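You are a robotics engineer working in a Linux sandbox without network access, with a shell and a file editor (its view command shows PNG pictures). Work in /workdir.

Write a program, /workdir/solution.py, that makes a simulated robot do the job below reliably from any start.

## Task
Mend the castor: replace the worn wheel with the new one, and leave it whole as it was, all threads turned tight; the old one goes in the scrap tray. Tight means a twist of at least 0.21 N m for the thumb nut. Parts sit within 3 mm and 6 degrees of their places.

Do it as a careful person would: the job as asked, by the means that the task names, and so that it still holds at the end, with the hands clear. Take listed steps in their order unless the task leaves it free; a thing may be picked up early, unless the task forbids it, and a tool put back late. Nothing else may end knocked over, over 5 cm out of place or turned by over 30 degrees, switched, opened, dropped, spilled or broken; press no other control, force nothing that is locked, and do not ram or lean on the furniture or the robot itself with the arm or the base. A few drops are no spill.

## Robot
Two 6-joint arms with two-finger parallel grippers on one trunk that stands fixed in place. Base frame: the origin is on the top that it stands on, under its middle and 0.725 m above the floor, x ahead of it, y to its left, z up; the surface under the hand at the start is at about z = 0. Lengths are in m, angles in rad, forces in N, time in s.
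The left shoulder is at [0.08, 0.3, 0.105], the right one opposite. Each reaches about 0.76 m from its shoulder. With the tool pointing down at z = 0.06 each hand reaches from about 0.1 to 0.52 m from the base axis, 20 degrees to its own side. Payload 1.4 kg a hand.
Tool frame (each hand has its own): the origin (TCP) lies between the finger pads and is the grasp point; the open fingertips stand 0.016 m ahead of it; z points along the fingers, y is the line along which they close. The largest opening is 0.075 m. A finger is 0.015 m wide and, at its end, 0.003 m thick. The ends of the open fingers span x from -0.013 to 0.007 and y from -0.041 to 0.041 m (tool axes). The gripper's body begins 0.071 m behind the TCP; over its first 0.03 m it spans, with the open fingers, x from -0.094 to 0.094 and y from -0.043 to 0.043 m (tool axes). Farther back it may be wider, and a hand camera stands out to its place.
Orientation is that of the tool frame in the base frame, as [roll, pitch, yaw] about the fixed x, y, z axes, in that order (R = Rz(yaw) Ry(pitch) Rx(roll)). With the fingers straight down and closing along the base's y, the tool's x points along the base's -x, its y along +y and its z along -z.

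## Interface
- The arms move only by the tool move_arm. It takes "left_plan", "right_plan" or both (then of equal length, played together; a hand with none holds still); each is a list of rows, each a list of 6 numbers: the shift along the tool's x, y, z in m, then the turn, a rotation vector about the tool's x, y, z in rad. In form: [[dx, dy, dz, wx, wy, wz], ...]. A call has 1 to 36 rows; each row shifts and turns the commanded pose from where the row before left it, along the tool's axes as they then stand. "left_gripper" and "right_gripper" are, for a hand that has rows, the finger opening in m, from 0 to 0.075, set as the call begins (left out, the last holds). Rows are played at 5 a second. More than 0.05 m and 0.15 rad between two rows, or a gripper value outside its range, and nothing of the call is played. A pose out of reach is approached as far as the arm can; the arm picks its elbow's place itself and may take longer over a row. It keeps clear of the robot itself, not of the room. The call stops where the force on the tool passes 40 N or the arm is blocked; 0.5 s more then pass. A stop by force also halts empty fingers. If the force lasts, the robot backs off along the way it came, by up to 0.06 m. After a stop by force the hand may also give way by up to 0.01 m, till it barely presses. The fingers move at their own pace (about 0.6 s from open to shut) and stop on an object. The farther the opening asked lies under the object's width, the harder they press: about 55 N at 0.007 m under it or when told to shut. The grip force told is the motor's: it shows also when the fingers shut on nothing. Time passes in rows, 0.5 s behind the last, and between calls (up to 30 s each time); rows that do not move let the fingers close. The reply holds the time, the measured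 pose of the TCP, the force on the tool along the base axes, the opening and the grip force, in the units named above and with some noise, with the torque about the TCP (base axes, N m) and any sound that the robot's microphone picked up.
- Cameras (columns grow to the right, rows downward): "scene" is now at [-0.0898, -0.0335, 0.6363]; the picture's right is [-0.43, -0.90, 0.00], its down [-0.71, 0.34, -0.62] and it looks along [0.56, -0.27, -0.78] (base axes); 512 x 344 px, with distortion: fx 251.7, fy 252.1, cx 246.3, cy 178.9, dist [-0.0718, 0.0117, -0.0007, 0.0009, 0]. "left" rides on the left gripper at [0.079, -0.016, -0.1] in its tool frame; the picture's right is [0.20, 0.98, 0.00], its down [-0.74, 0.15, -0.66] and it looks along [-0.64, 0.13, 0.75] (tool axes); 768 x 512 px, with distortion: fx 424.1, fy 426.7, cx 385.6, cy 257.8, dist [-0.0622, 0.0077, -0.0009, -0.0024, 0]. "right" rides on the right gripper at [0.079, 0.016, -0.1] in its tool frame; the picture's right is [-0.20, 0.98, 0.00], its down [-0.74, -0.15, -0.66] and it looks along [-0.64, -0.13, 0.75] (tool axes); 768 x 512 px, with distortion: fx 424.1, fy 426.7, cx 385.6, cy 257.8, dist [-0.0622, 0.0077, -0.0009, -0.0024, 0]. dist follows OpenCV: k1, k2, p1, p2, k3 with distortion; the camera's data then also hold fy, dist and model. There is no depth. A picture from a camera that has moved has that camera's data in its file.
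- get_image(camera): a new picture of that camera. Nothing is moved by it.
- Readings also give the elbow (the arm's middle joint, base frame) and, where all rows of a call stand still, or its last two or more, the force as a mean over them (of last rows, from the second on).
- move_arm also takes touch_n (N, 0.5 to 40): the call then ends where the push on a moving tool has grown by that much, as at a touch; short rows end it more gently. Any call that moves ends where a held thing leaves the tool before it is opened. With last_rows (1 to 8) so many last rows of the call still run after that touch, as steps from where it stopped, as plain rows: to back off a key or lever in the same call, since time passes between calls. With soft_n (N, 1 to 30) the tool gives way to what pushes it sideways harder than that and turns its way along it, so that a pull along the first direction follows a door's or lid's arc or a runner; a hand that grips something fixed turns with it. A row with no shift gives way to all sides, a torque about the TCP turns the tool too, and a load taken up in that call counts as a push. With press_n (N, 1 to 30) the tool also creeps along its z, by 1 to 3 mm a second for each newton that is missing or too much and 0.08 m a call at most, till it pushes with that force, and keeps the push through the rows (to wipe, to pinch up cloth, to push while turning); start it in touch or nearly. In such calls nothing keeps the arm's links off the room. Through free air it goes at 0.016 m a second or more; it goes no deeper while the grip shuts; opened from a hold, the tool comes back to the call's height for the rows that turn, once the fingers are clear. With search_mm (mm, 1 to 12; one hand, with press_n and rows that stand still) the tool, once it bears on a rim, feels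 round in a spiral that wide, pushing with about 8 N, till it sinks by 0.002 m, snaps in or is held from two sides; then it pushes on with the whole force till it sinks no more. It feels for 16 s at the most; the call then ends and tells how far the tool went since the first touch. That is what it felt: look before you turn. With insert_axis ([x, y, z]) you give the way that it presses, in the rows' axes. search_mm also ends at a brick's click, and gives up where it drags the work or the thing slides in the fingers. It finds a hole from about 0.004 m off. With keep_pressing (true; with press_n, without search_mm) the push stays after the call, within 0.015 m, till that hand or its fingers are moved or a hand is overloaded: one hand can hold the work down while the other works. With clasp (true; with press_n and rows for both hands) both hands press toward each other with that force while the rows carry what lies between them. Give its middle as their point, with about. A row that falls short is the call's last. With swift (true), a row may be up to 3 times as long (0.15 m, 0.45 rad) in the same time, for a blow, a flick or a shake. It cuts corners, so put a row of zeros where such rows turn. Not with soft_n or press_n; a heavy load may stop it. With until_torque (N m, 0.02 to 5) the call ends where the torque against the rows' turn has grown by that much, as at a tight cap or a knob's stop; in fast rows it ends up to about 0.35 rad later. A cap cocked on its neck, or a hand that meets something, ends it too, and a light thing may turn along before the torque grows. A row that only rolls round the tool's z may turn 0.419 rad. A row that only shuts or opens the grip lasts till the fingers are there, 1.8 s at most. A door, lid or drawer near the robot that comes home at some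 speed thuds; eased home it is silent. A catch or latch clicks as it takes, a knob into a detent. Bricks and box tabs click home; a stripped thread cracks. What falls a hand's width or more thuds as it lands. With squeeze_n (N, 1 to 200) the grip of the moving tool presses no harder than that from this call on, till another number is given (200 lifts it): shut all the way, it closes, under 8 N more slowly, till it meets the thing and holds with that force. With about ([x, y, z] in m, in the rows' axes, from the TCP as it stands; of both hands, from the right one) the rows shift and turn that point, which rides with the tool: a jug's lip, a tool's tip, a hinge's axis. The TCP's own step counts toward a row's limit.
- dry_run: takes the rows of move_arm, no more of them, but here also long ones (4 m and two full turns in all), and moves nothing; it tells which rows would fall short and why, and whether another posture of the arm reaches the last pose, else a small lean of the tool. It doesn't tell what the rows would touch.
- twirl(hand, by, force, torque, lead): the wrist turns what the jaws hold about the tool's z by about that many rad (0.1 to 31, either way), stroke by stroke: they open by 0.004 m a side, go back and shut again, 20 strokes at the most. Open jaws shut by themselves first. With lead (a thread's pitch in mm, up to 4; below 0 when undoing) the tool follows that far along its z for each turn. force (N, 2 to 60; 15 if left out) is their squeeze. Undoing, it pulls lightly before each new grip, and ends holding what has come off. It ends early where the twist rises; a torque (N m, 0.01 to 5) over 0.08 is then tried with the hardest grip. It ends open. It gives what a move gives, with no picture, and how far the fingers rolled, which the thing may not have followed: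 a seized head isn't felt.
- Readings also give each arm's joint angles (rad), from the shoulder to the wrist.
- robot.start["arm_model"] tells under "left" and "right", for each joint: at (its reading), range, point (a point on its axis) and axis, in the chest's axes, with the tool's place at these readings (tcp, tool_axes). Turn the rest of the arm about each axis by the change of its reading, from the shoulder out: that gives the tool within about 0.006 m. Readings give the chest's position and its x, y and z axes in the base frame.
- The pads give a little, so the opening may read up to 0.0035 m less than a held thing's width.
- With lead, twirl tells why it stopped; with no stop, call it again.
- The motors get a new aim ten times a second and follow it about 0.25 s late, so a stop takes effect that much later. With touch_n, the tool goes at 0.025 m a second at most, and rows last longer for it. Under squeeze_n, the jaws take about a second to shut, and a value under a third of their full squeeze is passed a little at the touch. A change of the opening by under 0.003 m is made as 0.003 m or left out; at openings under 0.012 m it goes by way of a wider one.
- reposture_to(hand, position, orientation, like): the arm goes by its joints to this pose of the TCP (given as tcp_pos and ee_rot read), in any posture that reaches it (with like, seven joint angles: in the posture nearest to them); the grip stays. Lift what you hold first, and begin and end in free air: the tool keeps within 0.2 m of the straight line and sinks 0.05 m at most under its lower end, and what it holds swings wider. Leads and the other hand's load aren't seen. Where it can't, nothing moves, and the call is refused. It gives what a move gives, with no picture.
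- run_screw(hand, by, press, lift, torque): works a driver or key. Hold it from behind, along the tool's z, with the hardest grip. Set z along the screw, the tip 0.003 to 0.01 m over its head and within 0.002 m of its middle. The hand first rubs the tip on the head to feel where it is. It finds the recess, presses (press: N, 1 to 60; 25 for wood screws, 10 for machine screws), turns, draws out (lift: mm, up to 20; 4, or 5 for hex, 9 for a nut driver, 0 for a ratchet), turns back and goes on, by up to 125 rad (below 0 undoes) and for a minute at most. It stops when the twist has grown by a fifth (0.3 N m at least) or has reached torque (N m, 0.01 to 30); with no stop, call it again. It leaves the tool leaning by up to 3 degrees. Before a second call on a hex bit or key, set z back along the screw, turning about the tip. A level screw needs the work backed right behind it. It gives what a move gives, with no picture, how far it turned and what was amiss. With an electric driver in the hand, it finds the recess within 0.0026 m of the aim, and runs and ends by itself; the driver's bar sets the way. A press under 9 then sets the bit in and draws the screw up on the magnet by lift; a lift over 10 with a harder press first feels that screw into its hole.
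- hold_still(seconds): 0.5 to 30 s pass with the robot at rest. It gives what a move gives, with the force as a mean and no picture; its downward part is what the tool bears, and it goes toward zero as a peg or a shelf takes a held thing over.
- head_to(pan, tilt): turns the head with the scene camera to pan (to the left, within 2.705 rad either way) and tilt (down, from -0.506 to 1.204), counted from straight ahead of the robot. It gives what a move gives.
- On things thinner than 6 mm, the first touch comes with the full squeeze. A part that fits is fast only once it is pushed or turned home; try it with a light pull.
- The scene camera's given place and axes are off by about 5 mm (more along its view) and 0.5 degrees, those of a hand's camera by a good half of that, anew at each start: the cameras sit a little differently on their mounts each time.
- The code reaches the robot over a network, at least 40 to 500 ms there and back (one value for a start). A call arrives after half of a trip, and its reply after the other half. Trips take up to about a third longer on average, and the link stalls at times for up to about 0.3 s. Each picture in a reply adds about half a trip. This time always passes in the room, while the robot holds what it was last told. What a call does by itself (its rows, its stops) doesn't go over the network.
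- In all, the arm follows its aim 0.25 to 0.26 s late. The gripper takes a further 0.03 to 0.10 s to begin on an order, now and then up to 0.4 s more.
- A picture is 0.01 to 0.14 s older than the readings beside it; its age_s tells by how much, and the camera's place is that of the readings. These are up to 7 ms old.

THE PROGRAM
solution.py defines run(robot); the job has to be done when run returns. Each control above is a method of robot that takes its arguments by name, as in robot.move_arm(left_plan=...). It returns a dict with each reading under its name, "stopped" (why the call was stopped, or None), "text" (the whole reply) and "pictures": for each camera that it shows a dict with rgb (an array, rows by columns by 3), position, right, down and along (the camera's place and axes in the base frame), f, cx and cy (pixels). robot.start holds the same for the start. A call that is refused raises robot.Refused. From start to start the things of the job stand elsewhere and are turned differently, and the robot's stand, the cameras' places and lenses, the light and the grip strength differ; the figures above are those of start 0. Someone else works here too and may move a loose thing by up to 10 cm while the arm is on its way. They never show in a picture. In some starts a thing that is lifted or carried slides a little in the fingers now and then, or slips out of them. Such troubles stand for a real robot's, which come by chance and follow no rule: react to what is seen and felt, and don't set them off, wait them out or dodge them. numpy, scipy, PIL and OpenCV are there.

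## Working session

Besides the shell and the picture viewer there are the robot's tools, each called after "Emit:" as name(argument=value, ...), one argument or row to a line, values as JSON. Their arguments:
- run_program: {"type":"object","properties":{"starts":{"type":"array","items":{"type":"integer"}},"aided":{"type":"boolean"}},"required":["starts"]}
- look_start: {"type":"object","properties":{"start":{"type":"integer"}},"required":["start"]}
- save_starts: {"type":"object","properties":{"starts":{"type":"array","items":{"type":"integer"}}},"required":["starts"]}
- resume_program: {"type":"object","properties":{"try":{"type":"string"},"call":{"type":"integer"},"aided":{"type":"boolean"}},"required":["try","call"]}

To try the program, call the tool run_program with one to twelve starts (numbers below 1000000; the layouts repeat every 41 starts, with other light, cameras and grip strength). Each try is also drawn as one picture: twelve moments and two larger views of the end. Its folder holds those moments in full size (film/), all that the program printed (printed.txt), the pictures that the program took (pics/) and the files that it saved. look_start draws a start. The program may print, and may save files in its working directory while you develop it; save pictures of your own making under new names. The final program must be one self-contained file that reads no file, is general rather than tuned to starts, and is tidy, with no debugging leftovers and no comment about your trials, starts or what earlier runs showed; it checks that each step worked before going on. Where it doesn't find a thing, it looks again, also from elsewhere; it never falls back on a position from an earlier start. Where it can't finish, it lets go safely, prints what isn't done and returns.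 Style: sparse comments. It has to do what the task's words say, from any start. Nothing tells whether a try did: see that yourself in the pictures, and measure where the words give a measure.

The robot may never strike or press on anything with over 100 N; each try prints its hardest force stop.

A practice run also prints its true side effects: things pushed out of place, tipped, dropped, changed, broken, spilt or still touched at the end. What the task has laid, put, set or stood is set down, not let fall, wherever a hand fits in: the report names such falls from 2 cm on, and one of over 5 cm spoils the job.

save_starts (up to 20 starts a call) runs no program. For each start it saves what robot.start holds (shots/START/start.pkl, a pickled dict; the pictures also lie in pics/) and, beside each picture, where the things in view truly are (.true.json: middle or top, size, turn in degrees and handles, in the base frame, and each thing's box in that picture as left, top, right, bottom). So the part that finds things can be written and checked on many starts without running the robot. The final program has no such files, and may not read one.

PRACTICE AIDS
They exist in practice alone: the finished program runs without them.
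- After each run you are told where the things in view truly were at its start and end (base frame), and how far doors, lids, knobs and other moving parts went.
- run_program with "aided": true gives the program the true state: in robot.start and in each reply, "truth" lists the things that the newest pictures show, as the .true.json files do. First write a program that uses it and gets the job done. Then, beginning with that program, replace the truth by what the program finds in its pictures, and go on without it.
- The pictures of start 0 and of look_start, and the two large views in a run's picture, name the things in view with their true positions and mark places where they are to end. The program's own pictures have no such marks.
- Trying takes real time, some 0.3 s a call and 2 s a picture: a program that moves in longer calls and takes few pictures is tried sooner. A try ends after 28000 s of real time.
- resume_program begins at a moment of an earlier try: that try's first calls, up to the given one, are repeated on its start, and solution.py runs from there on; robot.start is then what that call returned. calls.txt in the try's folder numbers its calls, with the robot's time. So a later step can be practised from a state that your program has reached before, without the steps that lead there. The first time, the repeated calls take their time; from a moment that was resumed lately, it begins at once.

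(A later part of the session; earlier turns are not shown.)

Emit:
run_program(
  starts=[0,1,3,5,17,34,37,4],
  aided=true,
)

```text
start 0: the program ran to its end; ended at 563 s after 356 calls; force stops 0; side effects: castor worn was dropped, not set down; picture: runs/038_start0/film.png
truly, at the start (base frame, m): new wheel middle [0.308, 0.042, 0.031], turned 170.0 degrees; side plate middle [0.3, -0.159, 0.099], turned -90.0 degrees; thumb nut middle [0.3, -0.203, 0.111], turned -90.0 degrees; thumb nut middle [0.3, -0.115, 0.111], turned -90.0 degrees; yellow axle cap middle [0.3, -0.115, 0.126], turned -90.0 degrees; worn wheel middle [0.3, -0.115, 0.059], turned -90.0 degrees; castor fork in its holder middle [0.3, -0.178, 0.068], turned -90.0 degrees; scrap tray middle [0.31, -0.45, 0.023], turned -90.0 degrees; repair board middle [0.32, -0.115, 0.005], turned -90.0 degrees; castor leaflet middle [0.572, -0.118, 0.133], turned -93.0 degrees; yut throwing stick middle [0.43, 0.582, 0.046], turned -90.0 degrees; yut throwing stick middle [0.43, 0.614, 0.046], turned -90.0 degrees; game tray middle [0.43, 0.63, 0.05], turned -180.0 degrees; new year envelope middle [0.65, 0.65, 0.036], its own corners [[0.597, 0.564, 0.035], [0.687, 0.556, 0.035], [0.703, 0.736, 0.035], [0.613, 0.744, 0.035]], 100% lying open
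truly, at the end (base frame, m): new wheel middle [0.308, 0.042, 0.031], turned 170.0 degrees; white spacer middle [0.334, -0.125, 0.033], turned -31.0 degrees; side plate middle [0.162, -0.131, 0.005], turned -109.0 degrees; thumb nut middle [0.225, -0.172, 0.016], turned -113.0 degrees; yellow axle cap middle [0.162, -0.264, 0.008], turned -80.0 degrees; worn wheel middle [0.191, -0.2, 0.031], turned -55.0 degrees; scrap tray top [0.31, -0.45, 0.013], turned -90.0 degrees; castor fork in its holder middle [0.3, -0.178, 0.068], turned -90.0 degrees; repair board middle [0.32, -0.115, 0.005], turned -90.0 degrees; yut throwing stick middle [0.43, 0.582, 0.046], turned -90.0 degrees; scrap tray middle [0.31, -0.45, 0.023], turned -90.0 degrees; yut throwing stick middle [0.43, 0.614, 0.046], turned -90.0 degrees; castor leaflet middle [0.572, -0.118, 0.133], turned -93.0 degrees; game tray middle [0.43, 0.63, 0.05], turned -180.0 degrees; yut throwing stick middle [0.43, 0.646, 0.046], turned -90.0 degrees; yut throwing stick middle [0.43, 0.678, 0.046], turned -90.0 degrees
truly, parts that move: ginger sweet carton back flap turns from 0 (shut) to 108 (open) degrees: 106 at the start, 106 to 106 on the way, 106 at the end; ginger sweet carton left flap turns from 0 (shut) to 108 (open) degrees: 100 at the start, 100 to 100 on the way, 100 at the end
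@ cap 1 [ -5.7  -2.8 147.9] [([-105, -84, 9], 154)] L11
@     [([-105, -84, 9], 154)]
@ axle nut 1 [  0.8   5.1 149.8] [([0, -88, 111], 0), ([12, 38, 80], 163)] L18
@     [([0, -88, 111], 0), ([12, 38, 80], 163)]
@ rear nut 0 [  2.9 -85.4 128.6] [([159, -46, 14], 90), ([12, 37, 79], 164)] L25
@     [([159, -46, 14], 90), ([12, 37, 79], 164)]
@ side plate 0 [ -1.8 -46.  137.6] [([-107, -23, 10], 18)] L30
@     [([-107, -23, 10], 18)]
@ spacer 2 [ 26.6 -15.9 147.4] [([28, -17, 75], 0)] L41
@     [([28, -17, 75], 0)]
@ worn wheel 1 [ -3.4  -5.5 158.6] [([-109, -85, 31], 171)] L61
@     [([-109, -85, 31], 171)]

start 1: the program ran to its end; ended at 672 s after 345 calls; force stops 0; side effects: none; picture: runs/038_start1/film.png
truly, at the start (base frame, m): new wheel middle [0.235, 0.388, 0.031], turned -81.0 degrees; side plate middle [0.25, -0.009, 0.099], turned -90.0 degrees; thumb nut middle [0.25, -0.053, 0.111], turned -90.0 degrees; thumb nut middle [0.25, 0.035, 0.111], turned -90.0 degrees; yellow axle cap middle [0.25, 0.035, 0.126], turned -90.0 degrees; worn wheel middle [0.25, 0.035, 0.059], turned -90.0 degrees; scrap tray top [0.26, -0.3, 0.013], turned -90.0 degrees; scrap tray middle [0.26, -0.3, 0.023], turned -90.0 degrees; castor leaflet middle [0.546, 0.115, 0.133], turned -91.0 degrees; castor fork in its holder middle [0.25, -0.028, 0.068], turned -90.0 degrees; repair board middle [0.27, 0.035, 0.005], turned -90.0 degrees; yut throwing stick middle [0.38, 0.732, 0.046], turned -90.0 degrees
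truly, at the end (base frame, m): new wheel middle [0.235, 0.388, 0.031], turned -80.0 degrees; white spacer middle [0.237, 0.009, 0.043], turned 174.0 degrees; side plate middle [0.102, -0.013, 0.005], turned -75.0 degrees; thumb nut middle [0.295, -0.037, 0.037], turned -174.0 degrees; thumb nut middle [0.167, 0.027, 0.016], turned 57.0 degrees; yellow axle cap middle [0.174, 0.001, 0.017], turned -7.0 degrees; worn wheel middle [0.25, 0.035, 0.059], turned -90.0 degrees; scrap tray top [0.26, -0.3, 0.013], turned -90.0 degrees; scrap tray middle [0.26, -0.3, 0.023], turned -90.0 degrees; ginger sweet carton back flap middle [0.315, -0.595, 0.215], turned to 106.0 degrees (shut 0.0, open 108.0); castor fork in its holder middle [0.25, -0.028, 0.068], turned -90.0 degrees; ginger sweet bag middle [0.314, -0.732, 0.132], turned 0.0 degrees; ginger sweet carton middle [0.315, -0.73, 0.125], turned 0.0 degrees; yut throwing stick middle [0.38, 0.732, 0.046], turned -90.0 degrees; repair board middle [0.27, 0.035, 0.005], turned -90.0 degrees; yut throwing stick middle [0.38, 0.764, 0.046], turned -90.0 degrees
truly, parts that move: ginger sweet carton back flap turns from 0 (shut) to 108 (open) degrees: 106 at the start, 106 to 106 on the way, 106 at the end; ginger sweet carton left flap turns from 0 (shut) to 108 (open) degrees: 100 at the start, 100 to 100 on the way, 100 at the end
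@ cap 1 [ -5.9  -2.9 149. ] [([-77, -35, 17], 180)] L11
@     [([-77, -35, 17], 180)]
@ axle nut 0 [ -1.   -0.3 140. ] [([0, -89, 111], 0), ([0, -1, 118], 0)] L18
@     [([0, -89, 111], 0), ([0, -1, 118], 0)]
@ rear nut 1 [  4.8 -82.3 151.6] [([45, -72, 37], 90), ([0, 0, 118], 0)] L25
@     [([45, -72, 37], 90), ([0, 0, 118], 0)]
@ side plate 0 [ -2.  -43.2 138. ] [([-148, -48, 5], 180)] L30
@     [([-148, -48, 5], 180)]
@ spacer 2 [ -9.6 -30.7 150. ] [([-13, -26, 43], 90)] L41
@     [([-13, -26, 43], 90)]
@ trouble spacer the spacer was not found

start 3: the program ran to its end; ended at 552 s after 340 calls; force stops 0; side effects: none; picture: runs/038_start3/film.png
truly, at the start (base frame, m): new wheel middle [0.257, 0.381, 0.031], turned -5.0 degrees; side plate middle [0.3, -0.059, 0.099], turned -90.0 degrees; thumb nut middle [0.3, -0.103, 0.111], turned -90.0 degrees; thumb nut middle [0.3, -0.015, 0.111], turned -90.0 degrees; yellow axle cap middle [0.3, -0.015, 0.126], turned -90.0 degrees; worn wheel middle [0.3, -0.015, 0.059], turned -90.0 degrees; scrap tray top [0.31, -0.35, 0.013], turned -90.0 degrees; scrap tray middle [0.31, -0.35, 0.023], turned -90.0 degrees; castor fork in its holder middle [0.3, -0.078, 0.068], turned -90.0 degrees; repair board middle [0.32, -0.015, 0.005], turned -90.0 degrees; ginger sweet carton back flap middle [0.365, -0.645, 0.215], turned to 106.0 degrees (shut 0.0, open 108.0); castor leaflet middle [0.628, 0.012, 0.133], turned -90.0 degrees; yut throwing stick middle [0.43, 0.682, 0.046], turned -90.0 degrees; yut throwing stick middle [0.43, 0.714, 0.046], turned -90.0 degrees; game tray middle [0.43, 0.73, 0.05], turned -180.0 degrees
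truly, at the end (base frame, m): new wheel middle [0.257, 0.381, 0.031], turned -5.0 degrees; white spacer middle [0.244, 0.085, 0.015], turned -82.0 degrees; side plate middle [0.154, -0.095, 0.005], turned -85.0 degrees; thumb nut middle [0.155, -0.224, 0.007], turned -54.0 degrees; thumb nut middle [0.216, -0.042, 0.016], turned -120.0 degrees; yellow axle cap middle [0.12, -0.022, 0.008], turned -43.0 degrees; worn wheel middle [0.301, -0.017, 0.116], turned -90.0 degrees; scrap tray top [0.31, -0.35, 0.013], turned -90.0 degrees; castor fork in its holder middle [0.3, -0.078, 0.068], turned -90.0 degrees; repair board middle [0.32, -0.015, 0.005], turned -90.0 degrees; scrap tray middle [0.31, -0.35, 0.023], turned -90.0 degrees; castor leaflet middle [0.628, 0.012, 0.133], turned -90.0 degrees; yut throwing stick middle [0.43, 0.682, 0.046], turned -90.0 degrees; yut throwing stick middle [0.43, 0.714, 0.046], turned -90.0 degrees
truly, parts that move: ginger sweet carton back flap turns from 0 (shut) to 108 (open) degrees: 106 at the start, 106 to 106 on the way, 106 at the end
@ cap 1 [ -7.6   0.1 146.2] [([-180, -7, 8], 180)] L11
@     [([-180, -7, 8], 180)]
@ axle nut 0 [ -2.8  -1.7 138.2] [([0, -88, 111], 0), ([-84, -27, 16], 180)] L18
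@     [([0, -88, 111], 0), ([-84, -27, 16], 180)]
@ rear nut 1 [ -1.8 -93.5 150.7] [([-145, -209, 7], 0), ([-84, -27, 16], 180)] L25
@     [([-145, -209, 7], 0), ([-84, -27, 16], 180)]
@ side plate 0 [ -0.7 -43.5 139.7] [([0, -43, 99], 0)] L30
@     [([0, -43, 99], 0)]
@ spacer 0 [  1.9  -1.  140.2] [([0, 0, 87], 0)] L41
@     [([0, 0, 87], 0)]
@ worn wheel 1 [ -0.3   3.7 157.2] [([1, -2, 116], 0)] L52
@     [([1, -2, 116], 0)]

start 5: the program ran to its end; ended at 576 s after 359 calls; force stops 0; side effects: none; picture: runs/038_start5/film.png
truly, at the start (base frame, m): new wheel middle [0.302, 0.513, 0.031], turned 99.0 degrees; side plate middle [0.3, 0.041, 0.099], turned -90.0 degrees; thumb nut middle [0.3, -0.003, 0.111], turned -90.0 degrees; thumb nut middle [0.3, 0.085, 0.111], turned -90.0 degrees; yellow axle cap middle [0.3, 0.085, 0.126], turned -90.0 degrees; worn wheel middle [0.3, 0.085, 0.059], turned -90.0 degrees; scrap tray top [0.31, -0.25, 0.013], turned -90.0 degrees; scrap tray middle [0.31, -0.25, 0.023], turned -90.0 degrees; castor leaflet middle [0.574, 0.189, 0.133], turned -85.0 degrees; repair board middle [0.32, 0.085, 0.005], turned -90.0 degrees; ginger sweet carton back flap middle [0.365, -0.545, 0.215], turned to 106.0 degrees (shut 0.0, open 108.0); castor fork in its holder middle [0.3, 0.022, 0.068], turned -90.0 degrees; ginger sweet carton middle [0.365, -0.68, 0.125], turned 0.0 degrees; mackerel tin middle [0.67, -0.65, 0.115], turned -10.0 degrees
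truly, at the end (base frame, m): new wheel middle [0.302, 0.513, 0.031], turned 99.0 degrees; white spacer middle [0.324, 0.057, 0.042], turned -137.0 degrees; side plate middle [0.397, 0.031, 0.02], turned -123.0 degrees; thumb nut middle [0.386, -0.05, 0.016], turned -108.0 degrees; thumb nut middle [0.267, 0.086, 0.071], turned 96.0 degrees; yellow axle cap middle [0.374, -0.084, 0.017], turned 54.0 degrees; worn wheel middle [0.3, 0.085, 0.059], turned -90.0 degrees; scrap tray top [0.31, -0.25, 0.013], turned -90.0 degrees; scrap tray middle [0.31, -0.25, 0.023], turned -90.0 degrees; ginger sweet carton back flap middle [0.365, -0.545, 0.215], turned to 106.0 degrees (shut 0.0, open 108.0); ginger sweet carton left flap middle [0.274, -0.68, 0.216], turned to 100.0 degrees (shut 0.0, open 108.0); ginger sweet bag middle [0.364, -0.682, 0.132], turned 0.0 degrees; ginger sweet carton middle [0.365, -0.68, 0.125], turned 0.0 degrees; castor fork in its holder middle [0.3, 0.022, 0.068], turned -90.0 degrees; yut throwing stick middle [0.43, 0.782, 0.046], turned -90.0 degrees
truly, parts that move: ginger sweet carton back flap turns from 0 (shut) to 108 (open) degrees: 106 at the start, 106 to 106 on the way, 106 at the end; ginger sweet carton right flap turns from 0 (shut) to 108 (open) degrees: 98 at the start, 98 to 98 on the way, 98 at the end; ginger sweet carton left flap turns from 0 (shut) to 108 (open) degrees: 100 at the start, 100 to 100 on the way, 100 at the end
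@ cap 1 [  4.8  -6.9 149.9] [([80, -124, 17], 180)] L11
@     [([80, -124, 17], 180)]
@ axle nut 1 [ -6.2  -0.8 148.9] [([0, -89, 111], 0), ([-32, 0, 72], 86)] L18
@     [([0, -89, 111], 0), ([-32, 0, 72], 86)]
@ rear nut 0 [ -0.6 -87.8 130.3] [([0, -88, 118], 0), ([-33, 1, 71], 85)] L25
@     [([0, -88, 118], 0), ([-33, 1, 71], 85)]
@ side plate 2 [ 31.5 -37.6 157. ] [([97, -54, 20], 171)] L30
@     [([97, -54, 20], 171)]
@ spacer 2 [  3.3 -31.8 148.3] [([24, -28, 42], 91)] L46
@     [([24, -28, 42], 91)]
@ trouble spacer the spacer was not found

start 17: the program ran to its end; ended at 567 s after 343 calls; force stops 0; side effects: castor worn was dropped, not set down; picture: runs/038_start17/film.png
truly, at the start (base frame, m): new wheel middle [0.305, 0.372, 0.031], turned 41.0 degrees; side plate middle [0.3, -0.109, 0.099], turned -90.0 degrees; thumb nut middle [0.3, -0.153, 0.111], turned -90.0 degrees; thumb nut middle [0.3, -0.065, 0.111], turned -90.0 degrees; yellow axle cap middle [0.3, -0.065, 0.126], turned -90.0 degrees; worn wheel middle [0.3, -0.065, 0.059], turned -90.0 degrees; scrap tray top [0.31, -0.4, 0.013], turned -90.0 degrees; scrap tray middle [0.31, -0.4, 0.023], turned -90.0 degrees; castor fork in its holder middle [0.3, -0.128, 0.068], turned -90.0 degrees; repair board middle [0.32, -0.065, 0.005], turned -90.0 degrees; castor leaflet middle [0.585, -0.03, 0.133], turned -81.0 degrees; yut throwing stick middle [0.43, 0.632, 0.046], turned -90.0 degrees; yut throwing stick middle [0.43, 0.664, 0.046], turned -90.0 degrees; game tray middle [0.43, 0.68, 0.05], turned -180.0 degrees; yut throwing stick middle [0.43, 0.696, 0.046], turned -90.0 degrees; yut throwing stick middle [0.43, 0.728, 0.046], turned -90.0 degrees
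truly, at the end (base frame, m): new wheel middle [0.305, 0.372, 0.031], turned 41.0 degrees; white spacer middle [0.271, -0.093, 0.033], turned -108.0 degrees; side plate middle [0.4, -0.114, 0.014], turned -119.0 degrees; thumb nut middle [0.129, -0.156, 0.014], turned -8.0 degrees; thumb nut middle [0.396, -0.179, 0.018], turned -8.0 degrees; yellow axle cap middle [0.367, 0.023, 0.018], turned -63.0 degrees; worn wheel middle [0.176, -0.014, 0.022], turned -87.0 degrees; scrap tray top [0.31, -0.4, 0.013], turned -90.0 degrees; castor fork in its holder middle [0.3, -0.128, 0.068], turned -90.0 degrees; repair board middle [0.32, -0.065, 0.005], turned -90.0 degrees; scrap tray middle [0.31, -0.4, 0.023], turned -90.0 degrees; yut throwing stick middle [0.43, 0.632, 0.046], turned -90.0 degrees; castor leaflet middle [0.585, -0.03, 0.133], turned -81.0 degrees; yut throwing stick middle [0.43, 0.664, 0.046], turned -90.0 degrees; game tray middle [0.43, 0.68, 0.05], turned -180.0 degrees; yut throwing stick middle [0.43, 0.696, 0.046], turned -90.0 degrees
truly, parts that move: ginger sweet carton back flap turns from 0 (shut) to 108 (open) degrees: 106 at the start, 106 to 106 on the way, 106 at the end; ginger sweet carton left flap turns from 0 (shut) to 108 (open) degrees: 100 at the start, 100 to 100 on the way, 100 at the end
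@ cap 1 [  4.4   5.7 148.7] [([67, 87, 18], 90)] L11
@     [([67, 87, 18], 90)]
@ axle nut 2 [  6.3 -28.4 149.3] [([0, -88, 111], 0), ([6, -28, 111], 0)] L18
@     [([0, -88, 111], 0), ([6, -28, 111], 0)]
@ rear nut 0 [ -1.4 -89.  129.1] [([-171, -91, 14], 90), ([6, -28, 111], 0)] L25
@     [([-171, -91, 14], 90), ([6, -28, 111], 0)]
@ side plate 1 [  5.3 -43.  157.1] [([100, -49, 14], 0)] L30
@     [([100, -49, 14], 0)]
@ spacer 2 [-12.1 -26.9 149.3] [([-26, -25, 34], 137)] L38
@     []
@ worn wheel 2 [-21.3 -22.3 155. ] [([-124, 51, 22], 179)] L60
@     [([-124, 51, 22], 179)]

start 34: the program ran to its end; ended at 510 s after 326 calls; force stops 0; side effects: none; picture: runs/038_start34/film.png
truly, at the start (base frame, m): new wheel middle [0.252, 0.369, 0.031], turned -132.0 degrees; side plate middle [0.25, -0.109, 0.099], turned -90.0 degrees; thumb nut middle [0.25, -0.153, 0.111], turned -90.0 degrees; thumb nut middle [0.25, -0.065, 0.111], turned -90.0 degrees; yellow axle cap middle [0.25, -0.065, 0.126], turned -90.0 degrees; worn wheel middle [0.25, -0.065, 0.059], turned -90.0 degrees; scrap tray top [0.26, -0.4, 0.013], turned -90.0 degrees; scrap tray middle [0.26, -0.4, 0.023], turned -90.0 degrees; castor fork in its holder middle [0.25, -0.128, 0.068], turned -90.0 degrees; castor leaflet middle [0.531, -0.096, 0.133], turned -86.0 degrees; repair board middle [0.27, -0.065, 0.005], turned -90.0 degrees; yut throwing stick middle [0.38, 0.632, 0.046], turned -90.0 degrees; yut throwing stick middle [0.38, 0.664, 0.046], turned -90.0 degrees; game tray middle [0.38, 0.68, 0.05], turned -180.0 degrees; yut throwing stick middle [0.38, 0.696, 0.046], turned -90.0 degrees; ginger sweet carton back flap middle [0.315, -0.695, 0.215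], turned to 106.0 degrees (shut 0.0, open 108.0)
truly, at the end (base frame, m): new wheel middle [0.252, 0.369, 0.031], turned -131.0 degrees; white spacer middle [0.14, -0.007, 0.006], turned 76.0 degrees; side plate middle [0.106, -0.106, 0.005], turned -103.0 degrees; thumb nut middle [0.096, -0.149, 0.017], turned 43.0 degrees; thumb nut middle [0.234, -0.096, 0.125], turned -58.0 degrees; yellow axle cap middle [0.275, -0.012, 0.018], turned 32.0 degrees; worn wheel middle [0.249, -0.066, 0.116], turned -88.0 degrees; scrap tray top [0.26, -0.4, 0.013], turned -90.0 degrees; castor fork in its holder middle [0.25, -0.128, 0.068], turned -90.0 degrees; repair board middle [0.27, -0.065, 0.005], turned -90.0 degrees; scrap tray middle [0.26, -0.4, 0.023], turned -90.0 degrees; yut throwing stick middle [0.38, 0.632, 0.046], turned -90.0 degrees; castor leaflet middle [0.531, -0.096, 0.133], turned -86.0 degrees; yut throwing stick middle [0.38, 0.664, 0.046], turned -90.0 degrees; game tray middle [0.38, 0.68, 0.05], turned -180.0 degrees; yut throwing stick middle [0.38, 0.696, 0.046], turned -90.0 degrees
truly, parts that move: ginger sweet carton back flap turns from 0 (shut) to 108 (open) degrees: 106 at the start, 106 to 106 on the way, 106 at the end
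@ cap 0 [ -0.4   1.8 140.4] [([25, 53, 18], 90)] L11
@     [([25, 53, 18], 90)]
@ axle nut 0 [ -0.6   0.2 139.3] [([0, -88, 111], 0), ([0, 0, 118], 0)] L18
@     [([0, -88, 111], 0), ([0, 0, 118], 0)]
@ rear nut 0 [ -0.2 -86.3 129.8] [([0, -88, 118], 0), ([0, 0, 118], 0)] L25
@     [([0, -88, 118], 0), ([0, 0, 118], 0)]
@ side plate 0 [  0.2 -43.5 138.3] [([0, -44, 99], 0)] L30
@     [([0, -44, 99], 0)]
@ spacer 1 [  1.6   5.8 152.5] [] L43
@     [([-110, 58, 6], 180)]
@ worn wheel 0 [  1.9   2.3 138.9] [([-1, -1, 116], 8)] L55
@     [([-1, -1, 116], 8)]

start 37: the program ran to its end; ended at 570 s after 349 calls; force stops 0; side effects: none; picture: runs/038_start37/film.png
truly, at the start (base frame, m): new wheel middle [0.253, 0.375, 0.031], turned -107.0 degrees; side plate middle [0.3, -0.009, 0.099], turned -90.0 degrees; thumb nut middle [0.3, -0.053, 0.111], turned -90.0 degrees; thumb nut middle [0.3, 0.035, 0.111], turned -90.0 degrees; yellow axle cap middle [0.3, 0.035, 0.126], turned -90.0 degrees; worn wheel middle [0.3, 0.035, 0.059], turned -90.0 degrees; scrap tray top [0.31, -0.3, 0.013], turned -90.0 degrees; scrap tray middle [0.31, -0.3, 0.023], turned -90.0 degrees; castor fork in its holder middle [0.3, -0.028, 0.068], turned -90.0 degrees; repair board middle [0.32, 0.035, 0.005], turned -90.0 degrees; ginger sweet carton back flap middle [0.365, -0.595, 0.215], turned to 106.0 degrees (shut 0.0, open 108.0); castor leaflet middle [0.622, -0.005, 0.133], turned -92.0 degrees; ginger sweet carton middle [0.365, -0.73, 0.125], turned 0.0 degrees; ginger sweet bag middle [0.364, -0.732, 0.132], turned 0.0 degrees; ginger sweet carton right flap middle [0.454, -0.73, 0.216], turned to 98.0 degrees (shut 0.0, open 108.0); yut throwing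 stick middle [0.43, 0.732, 0.046], turned -90.0 degrees
truly, at the end (base frame, m): new wheel middle [0.253, 0.375, 0.031], turned -107.0 degrees; side plate middle [0.378, -0.01, 0.022], turned -109.0 degrees; thumb nut middle [0.508, 0.021, 0.014], turned -165.0 degrees; thumb nut middle [0.335, 0.036, 0.053], turned 127.0 degrees; worn wheel middle [0.3, 0.035, 0.059], turned -88.0 degrees; scrap tray top [0.31, -0.3, 0.013], turned -90.0 degrees; scrap tray middle [0.31, -0.3, 0.023], turned -90.0 degrees; ginger sweet carton back flap middle [0.365, -0.595, 0.215], turned to 106.0 degrees (shut 0.0, open 108.0); castor fork in its holder middle [0.3, -0.028, 0.068], turned -90.0 degrees; ginger sweet carton left flap middle [0.274, -0.73, 0.216], turned to 100.0 degrees (shut 0.0, open 108.0); ginger sweet bag middle [0.364, -0.732, 0.132], turned 0.0 degrees; ginger sweet carton middle [0.365, -0.73, 0.125], turned 0.0 degrees; yut throwing stick middle [0.43, 0.732, 0.046], turned -90.0 degrees; repair board middle [0.32, 0.035, 0.005], turned -90.0 degrees
truly, parts that move: ginger sweet carton back flap turns from 0 (shut) to 108 (open) degrees: 106 at the start, 106 to 106 on the way, 106 at the end; ginger sweet carton right flap turns from 0 (shut) to 108 (open) degrees: 98 at the start, 98 to 98 on the way, 98 at the end; ginger sweet carton left flap turns from 0 (shut) to 108 (open) degrees: 100 at the start, 100 to 100 on the way, 100 at the end
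@ cap 2 [ 28.3  -6.9 147.6] [([35, -8, 32], 86)] L11
@     [([35, -8, 32], 86)]
@ axle nut 2 [ 29.5  -1.7 149.6] [([0, -88, 111], 0), ([34, 1, 55], 85)] L18
@     [([0, -88, 111], 0), ([34, 1, 55], 85)]
@ rear nut 0 [  3.3 -86.5 129.8] [([11, -65, 117], 90), ([35, 1, 53], 96)] L25
@     [([11, -65, 117], 90), ([35, 1, 53], 96)]
@ side plate 2 [ 29.7 -31.4 155.3] [([78, -45, 22], 167)] L30
@     [([78, -45, 22], 167)]
@ spacer 1 [ -2.9   4.9 150.2] [([-20, 25, 33], 150)] L43
@     [([-20, 25, 33], 150)]
@ trouble spacer the spacer was not found

start 4: the program ran to its end; ended at 556 s after 322 calls; force stops 0; side effects: none; picture: runs/038_start4/film.png
truly, at the start (base frame, m): new wheel middle [0.214, 0.371, 0.031], turned 69.0 degrees; side plate middle [0.25, -0.059, 0.099], turned -90.0 degrees; thumb nut middle [0.25, -0.103, 0.111], turned -90.0 degrees; thumb nut middle [0.25, -0.015, 0.111], turned -90.0 degrees; yellow axle cap middle [0.25, -0.015, 0.126], turned -90.0 degrees; worn wheel middle [0.25, -0.015, 0.059], turned -90.0 degrees; scrap tray top [0.26, -0.35, 0.013], turned -90.0 degrees; scrap tray middle [0.26, -0.35, 0.023], turned -90.0 degrees; castor leaflet middle [0.547, -0.106, 0.133], turned -90.0 degrees; castor fork in its holder middle [0.25, -0.078, 0.068], turned -90.0 degrees; repair board middle [0.27, -0.015, 0.005], turned -90.0 degrees; ginger sweet carton back flap middle [0.315, -0.645, 0.215], turned to 106.0 degrees (shut 0.0, open 108.0); yut throwing stick middle [0.38, 0.682, 0.046], turned -90.0 degrees; yut throwing stick middle [0.38, 0.714, 0.046], turned -90.0 degrees; game tray middle [0.38, 0.73, 0.05], turned -180.0 degrees
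truly, at the end (base frame, m): new wheel middle [0.215, 0.371, 0.031], turned 69.0 degrees; white spacer middle [0.253, -0.015, 0.087], turned -82.0 degrees; side plate middle [0.237, -0.021, 0.09], turned -61.0 degrees; thumb nut middle [0.122, -0.078, 0.007], turned 112.0 degrees; thumb nut middle [0.236, 0.011, 0.078], turned 28.0 degrees; yellow axle cap middle [0.221, -0.014, 0.031], turned -90.0 degrees; worn wheel middle [0.253, -0.015, 0.059], turned -84.0 degrees; scrap tray top [0.261, -0.35, 0.013], turned -90.0 degrees; castor fork in its holder middle [0.252, -0.077, 0.068], turned -90.0 degrees; repair board middle [0.271, -0.015, 0.005], turned -90.0 degrees; scrap tray middle [0.261, -0.35, 0.023], turned -90.0 degrees; castor leaflet middle [0.547, -0.106, 0.133], turned -90.0 degrees; ginger sweet carton back flap middle [0.315, -0.645, 0.215], turned to 106.0 degrees (shut 0.0, open 108.0); ginger sweet bag middle [0.314, -0.782, 0.132], turned 0.0 degrees; ginger sweet carton middle [0.315, -0.78, 0.125], turned 0.0 degrees
truly, parts that move: ginger sweet carton back flap turns from 0 (shut) to 108 (open) degrees: 106 at the start, 106 to 106 on the way, 106 at the end; ginger sweet carton left flap turns from 0 (shut) to 108 (open) degrees: 100 at the start, 100 to 100 on the way, 100 at the end
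@ cap 2 [-31.    0.8 147.9] [([-31, 1, 31], 0)] L11
@     [([-31, 1, 31], 0)]
@ axle nut 2 [-11.6  28.7 151.3] [([0, -88, 111], 0), ([-14, 26, 78], 62)] L18
@     [([0, -88, 111], 0), ([-14, 26, 78], 62)]
@ rear nut 0 [ -1.2 -86.6 130.3] [([0, -88, 118], 0), ([-14, 26, 78], 61)] L25
@     [([0, -88, 118], 0), ([-14, 26, 78], 61)]
@ side plate 2 [-12.  -14.7 157.8] [([-17, -9, 89], 51)] L30
@     [([-17, -9, 89], 51)]
@ trouble spacer the spacer could not be gripped
```

```bash
cd /workdir && ls sol dev && wc -l sol/*.py && cat dev/mk.sh && cat dev/hook.py
```

```text
dev:
ba.py
base0.py
base1.py
cn.sh
crop.py
ctl.py
e1.py
e10.py
e11.py
e12.py
e13.py
e14.py
e15.py
e16.py
e17.py
e2.py
e3.py
e4.py
e5.py
e6.py
e7.py
e8.py
e9.py
ev.sh
fpar.pk
he3.pk
hook.py
kin.py
m.py
mk.sh
mod0.py
mod1.py
p1.pk
poses.pk
poses2.pk
poses3.pk
slides.py
t1.py
t10.py
t11.py
t12.py
t13.py
t14.py
t15.py
t16.py
t17.py
t18.py
t19.py
t2.py
t20.py
t21.py
t22.py
t23.py
t24.py
t25.py
t26.py
t27.py
t3.py
t4.py
t5.py
t6.py
t7.py
t8.py
t9.py
v.py
vis.py
w.py
x0.py
z.py

sol:
a.py
b.py
c.py
d.py
e.py
  358 sol/a.py
  154 sol/b.py
  210 sol/c.py
  203 sol/d.py
  573 sol/e.py
 1498 total
#!/bin/bash
cd /workdir; cat sol/a.py sol/b.py sol/c.py sol/d.py sol/e.py "$@" > solution.py; python3 -c "import ast;ast.parse(open('solution.py').read())"


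# ======== DEV ========
import pickle,sys,time
np.set_printoptions(suppress=True,linewidth=200)
_print=print; _log=open('log.txt','w')
def print(*a,**k):
    _print(*a,file=_log,flush=True)
    if str(a[0]).startswith(('Trying','Stopped','The ','@')): _print(*a)
def mm(v): return np.round(np.asarray(v)*1e3,1)+0.
def dg(v): return np.round(np.degrees(v),1)+0.
class D: n=0; truth=None; last=None; dump=True; calls=0
def _axle(j):
    for t in D.truth or []:
        if 'fork' in t['name']: D.ax=np.array([t['centre'][0],t['centre'][1]+.063,0])
    return getattr(D,'ax',j.castor[:3,3])
D.axle=_axle
def extra(now): return [l for l in now['text'].split('\n') if not l.startswith(('stopped','left_','right_','clock','chest','head pan','truth')) and 'joints allow' not in l and 'stops so far' not in l]
def rel(j,p): return mm(np.asarray(p)-j.castor[:3,3])
def _picture(self,camera):
    r=self.robot.get_image(camera=camera); D.truth=r.get('truth'); D.last=r['pictures'][camera]; return Picture(D.last)
Job.picture=_picture
_look=Job.look
def look(self,arm,without=None):
    T0=arm.at(); v=_look(self,arm,without); T=arm.at(); f=arm.fit
    s='L%d %s t%.0f sc %.2f/%d inn %s %s tcp %s'%(D.n,arm.name[0],self.now['clock'],f.score,f.hits,mm((T-T0)[:3,3]),dg(np.linalg.norm(log(T[:3,:3]@T0[:3,:3].T))),rel(self,T[:3,3]))
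    if arm.load: p=arm.load; P=T@p.offset; s+=' | %s %.2f/%d off %s at %s tilt %s'%(p.name,p.fit.score,p.fit.hits,mm(p.offset[:3,3]),rel(self,P[:3,3]),dg(P[:2,2]))
    print(s)
    if D.dump: pickle.dump(dict(pic=D.last,cam=arm.name,truth=D.truth,M=arm.mount,T=v.T,castor=self.castor,gap=float(arm.sense('finger_gap')),load=arm.load and (arm.load.name,arm.load.offset),parts={p.name:(p.seated,p.pose) for p in self.parts},seats={p.name:p.seat+Z*p.proud for p in self.parts},tray=self.tray.pose),open('p%03d.pkl'%D.n,'wb'))
    D.n+=1; return v
Job.look=look
_play=Arm.play
def play(self,rows,gap=None,**o):
    r=_play(self,rows,gap,**o); e=extra(self.job.now)
    if r or e: print('   !',str(r)[:150],e)
    return r
Arm.play=play
def state(a,tag=''):
    j=a.job; T=a.at()
    print(tag,'t%.1f'%j.now['clock'],'tcp',rel(j,T[:3,3]),'part',rel(j,(T@a.load.offset)[:3,3]) if a.load else '','F',a.sense('wrist_force'),'Tq',a.sense('ft_torque'),'gap',a.sense('finger_gap'),'lag',mm((a.aim-a.reading())[:3,3]))
def show(j,*keys):
    for t in D.truth or []:
        if 'centre' in t and any(k in t['name'] for k in keys): print('     truth',t['name'],mm(np.array(t['centre'])-D.axle(j)),t.get('yaw'),t.get('tilt'))
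def save(j,name):
    idx=lambda v:('@part',j.parts.index(v)) if isinstance(v,Part) else ('@arm',v.name) if isinstance(v,Arm) else v
    plain=lambda o:{k:idx(v) for k,v in o.__dict__.items() if not isinstance(v,(Shape,Fit,Job,View)) and k not in('robot','now','parts','arms','tray','nuts','descent','steps')}
    pickle.dump(dict(job=plain(j),left=plain(j.left),right=plain(j.right),parts=[plain(p) for p in j.parts+[j.tray]],n=D.n),open(name+'.state','wb')); print('SAVED',name,j.now['clock'])
def fresh(robot):
    st=robot.start; robot.start=dict(st,arm_model=pickle.load(open('/workdir/shots/0/start.pkl','rb'))['arm_model']); j=Job(robot); return j
def restore(robot,f):
    j=fresh(robot); d=pickle.load(open(f,'rb')); D.n=d['n']
    back=lambda v:(j.parts[v[1]] if v[0]=='@part' else getattr(j,v[1])) if isinstance(v,tuple) and len(v)==2 and isinstance(v[0],str) and v[0][0]=='@' else v
    keep=('width','height','free','tips','squeeze','seat','entry','middle','gap','radius')
    for o,dd in [(j,d['job']),(j.left,d['left']),(j.right,d['right'])]+list(zip(j.parts+[j.tray],d['parts'])): o.__dict__.update({k:back(v) for k,v in dd.items() if k not in keep})
    return j

def _wrap(name,fmt):
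    f=getattr(Job,name)
    def g(self,*a,**k):
        r=f(self,*a,**k)
        try: print(fmt(self,r,*a))
        except Exception as e: print('fmt',name,e)
        return r
    setattr(Job,name,g)
def _th(j,r,v,t): return '   %s %s'%(t.name,'NOT FOUND' if not r else '%.2f/%d at %s tilt %s hd %s'%(t.fit.score if t.fit else -1,t.fit.hits if t.fit else -1,rel(j,t.pose[:3,3]),dg(t.pose[:2,2]),dg(bearing(t.pose[:3,1]))))
_wrap('locate',lambda j,r,v,t:'  loc'+_th(j,r,v,t)); _wrap('search',lambda j,r,v,t:'  search'+_th(j,r,v,t))
_wrap('plan',lambda j,r,p:'PLAN %s %s lean %s at %s yaw %s'%(p.name,r[0].name,dg(tilt(r[1])),rel(j,r[2][:3,3]),dg(wrap(bearing(r[2][:3,1])-r[0].azimuth(r[2][:3,3])))))
_wrap('parking',lambda j,r,a,*_:'PARK none' if r is None else 'PARK %s yaw %s'%(rel(j,r[:3,3]),dg(wrap(bearing(r[:3,1])-a.azimuth(r[:3,3])))))
_wrap('lower',lambda j,r,a,*_:'  lower %s -> %s F %s'%(r,rel(j,a.holding()[:3,3]),a.sense('wrist_force')))
_wrap('lift',lambda j,r,a,*_:'  lift %s -> %s F %s'%(r,rel(j,(a.holding() if a.load else a.at())[:3,3]),a.sense('wrist_force')))
_wrap('pick',lambda j,r,p:'  picked gap %.1f off %s'%(r.sense('finger_gap')*1e3,mm(p.offset[:3,3])))
def yaw(a): T=a.at(); return dg(wrap(heading_of(T)-a.azimuth(T[:3,3])))
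TRACE=False
_grip=Arm.grip
def grip(a,p,*s):
    r=_grip(a,p,*s)
    if not r: print('   GRIP gap',a.sense('finger_gap'))
    return r
Arm.grip=grip
_wrap('standing_proud',lambda j,r,a,p:'  proud %s %s %.2f/%d'%(p.name,None if r is None else mm(r),p.fit.score,p.fit.hits))
_persist=Job.persist
def persist(j,f,p):
    k=13-len(j.steps); print('STEP',k,f.__name__,p.name,'t%.0f'%j.now['clock'],'real %.0f'%(time.time()-D.t0),'cpu %.0f'%time.process_time()); save(j,'s%d'%k)
    _persist(j,f,p); show(j,p.name.split()[-1])
Job.persist=persist
D.t0=time.time()
_recover=Job.recover
def recover(j,p):
    print('RECOVER',p.name); save(j,'r%d'%D.n); show(j,p.name.split()[-1]); _recover(j,p); show(j,p.name.split()[-1])
Job.recover=recover
def steps(j,first=0,last=13):
    j.steps=j.steps[first:]
    for k in range(first,last): j.persist(*j.steps[0]); del j.steps[0]
    save(j,'end')

def auto(robot,run):
    import glob
    c=robot.start['clock']; best=[]
    for f in glob.glob('/workdir/runs/%s_start*/log.txt'%run):
        for l in open(f):
            if l.startswith('SAVED'): _,n,t=l.split(); best.append((abs(float(t)-c),f[:-7]+n+'.state'))
    print('@ restore',min(best),c); return restore(robot,min(best)[1])
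```

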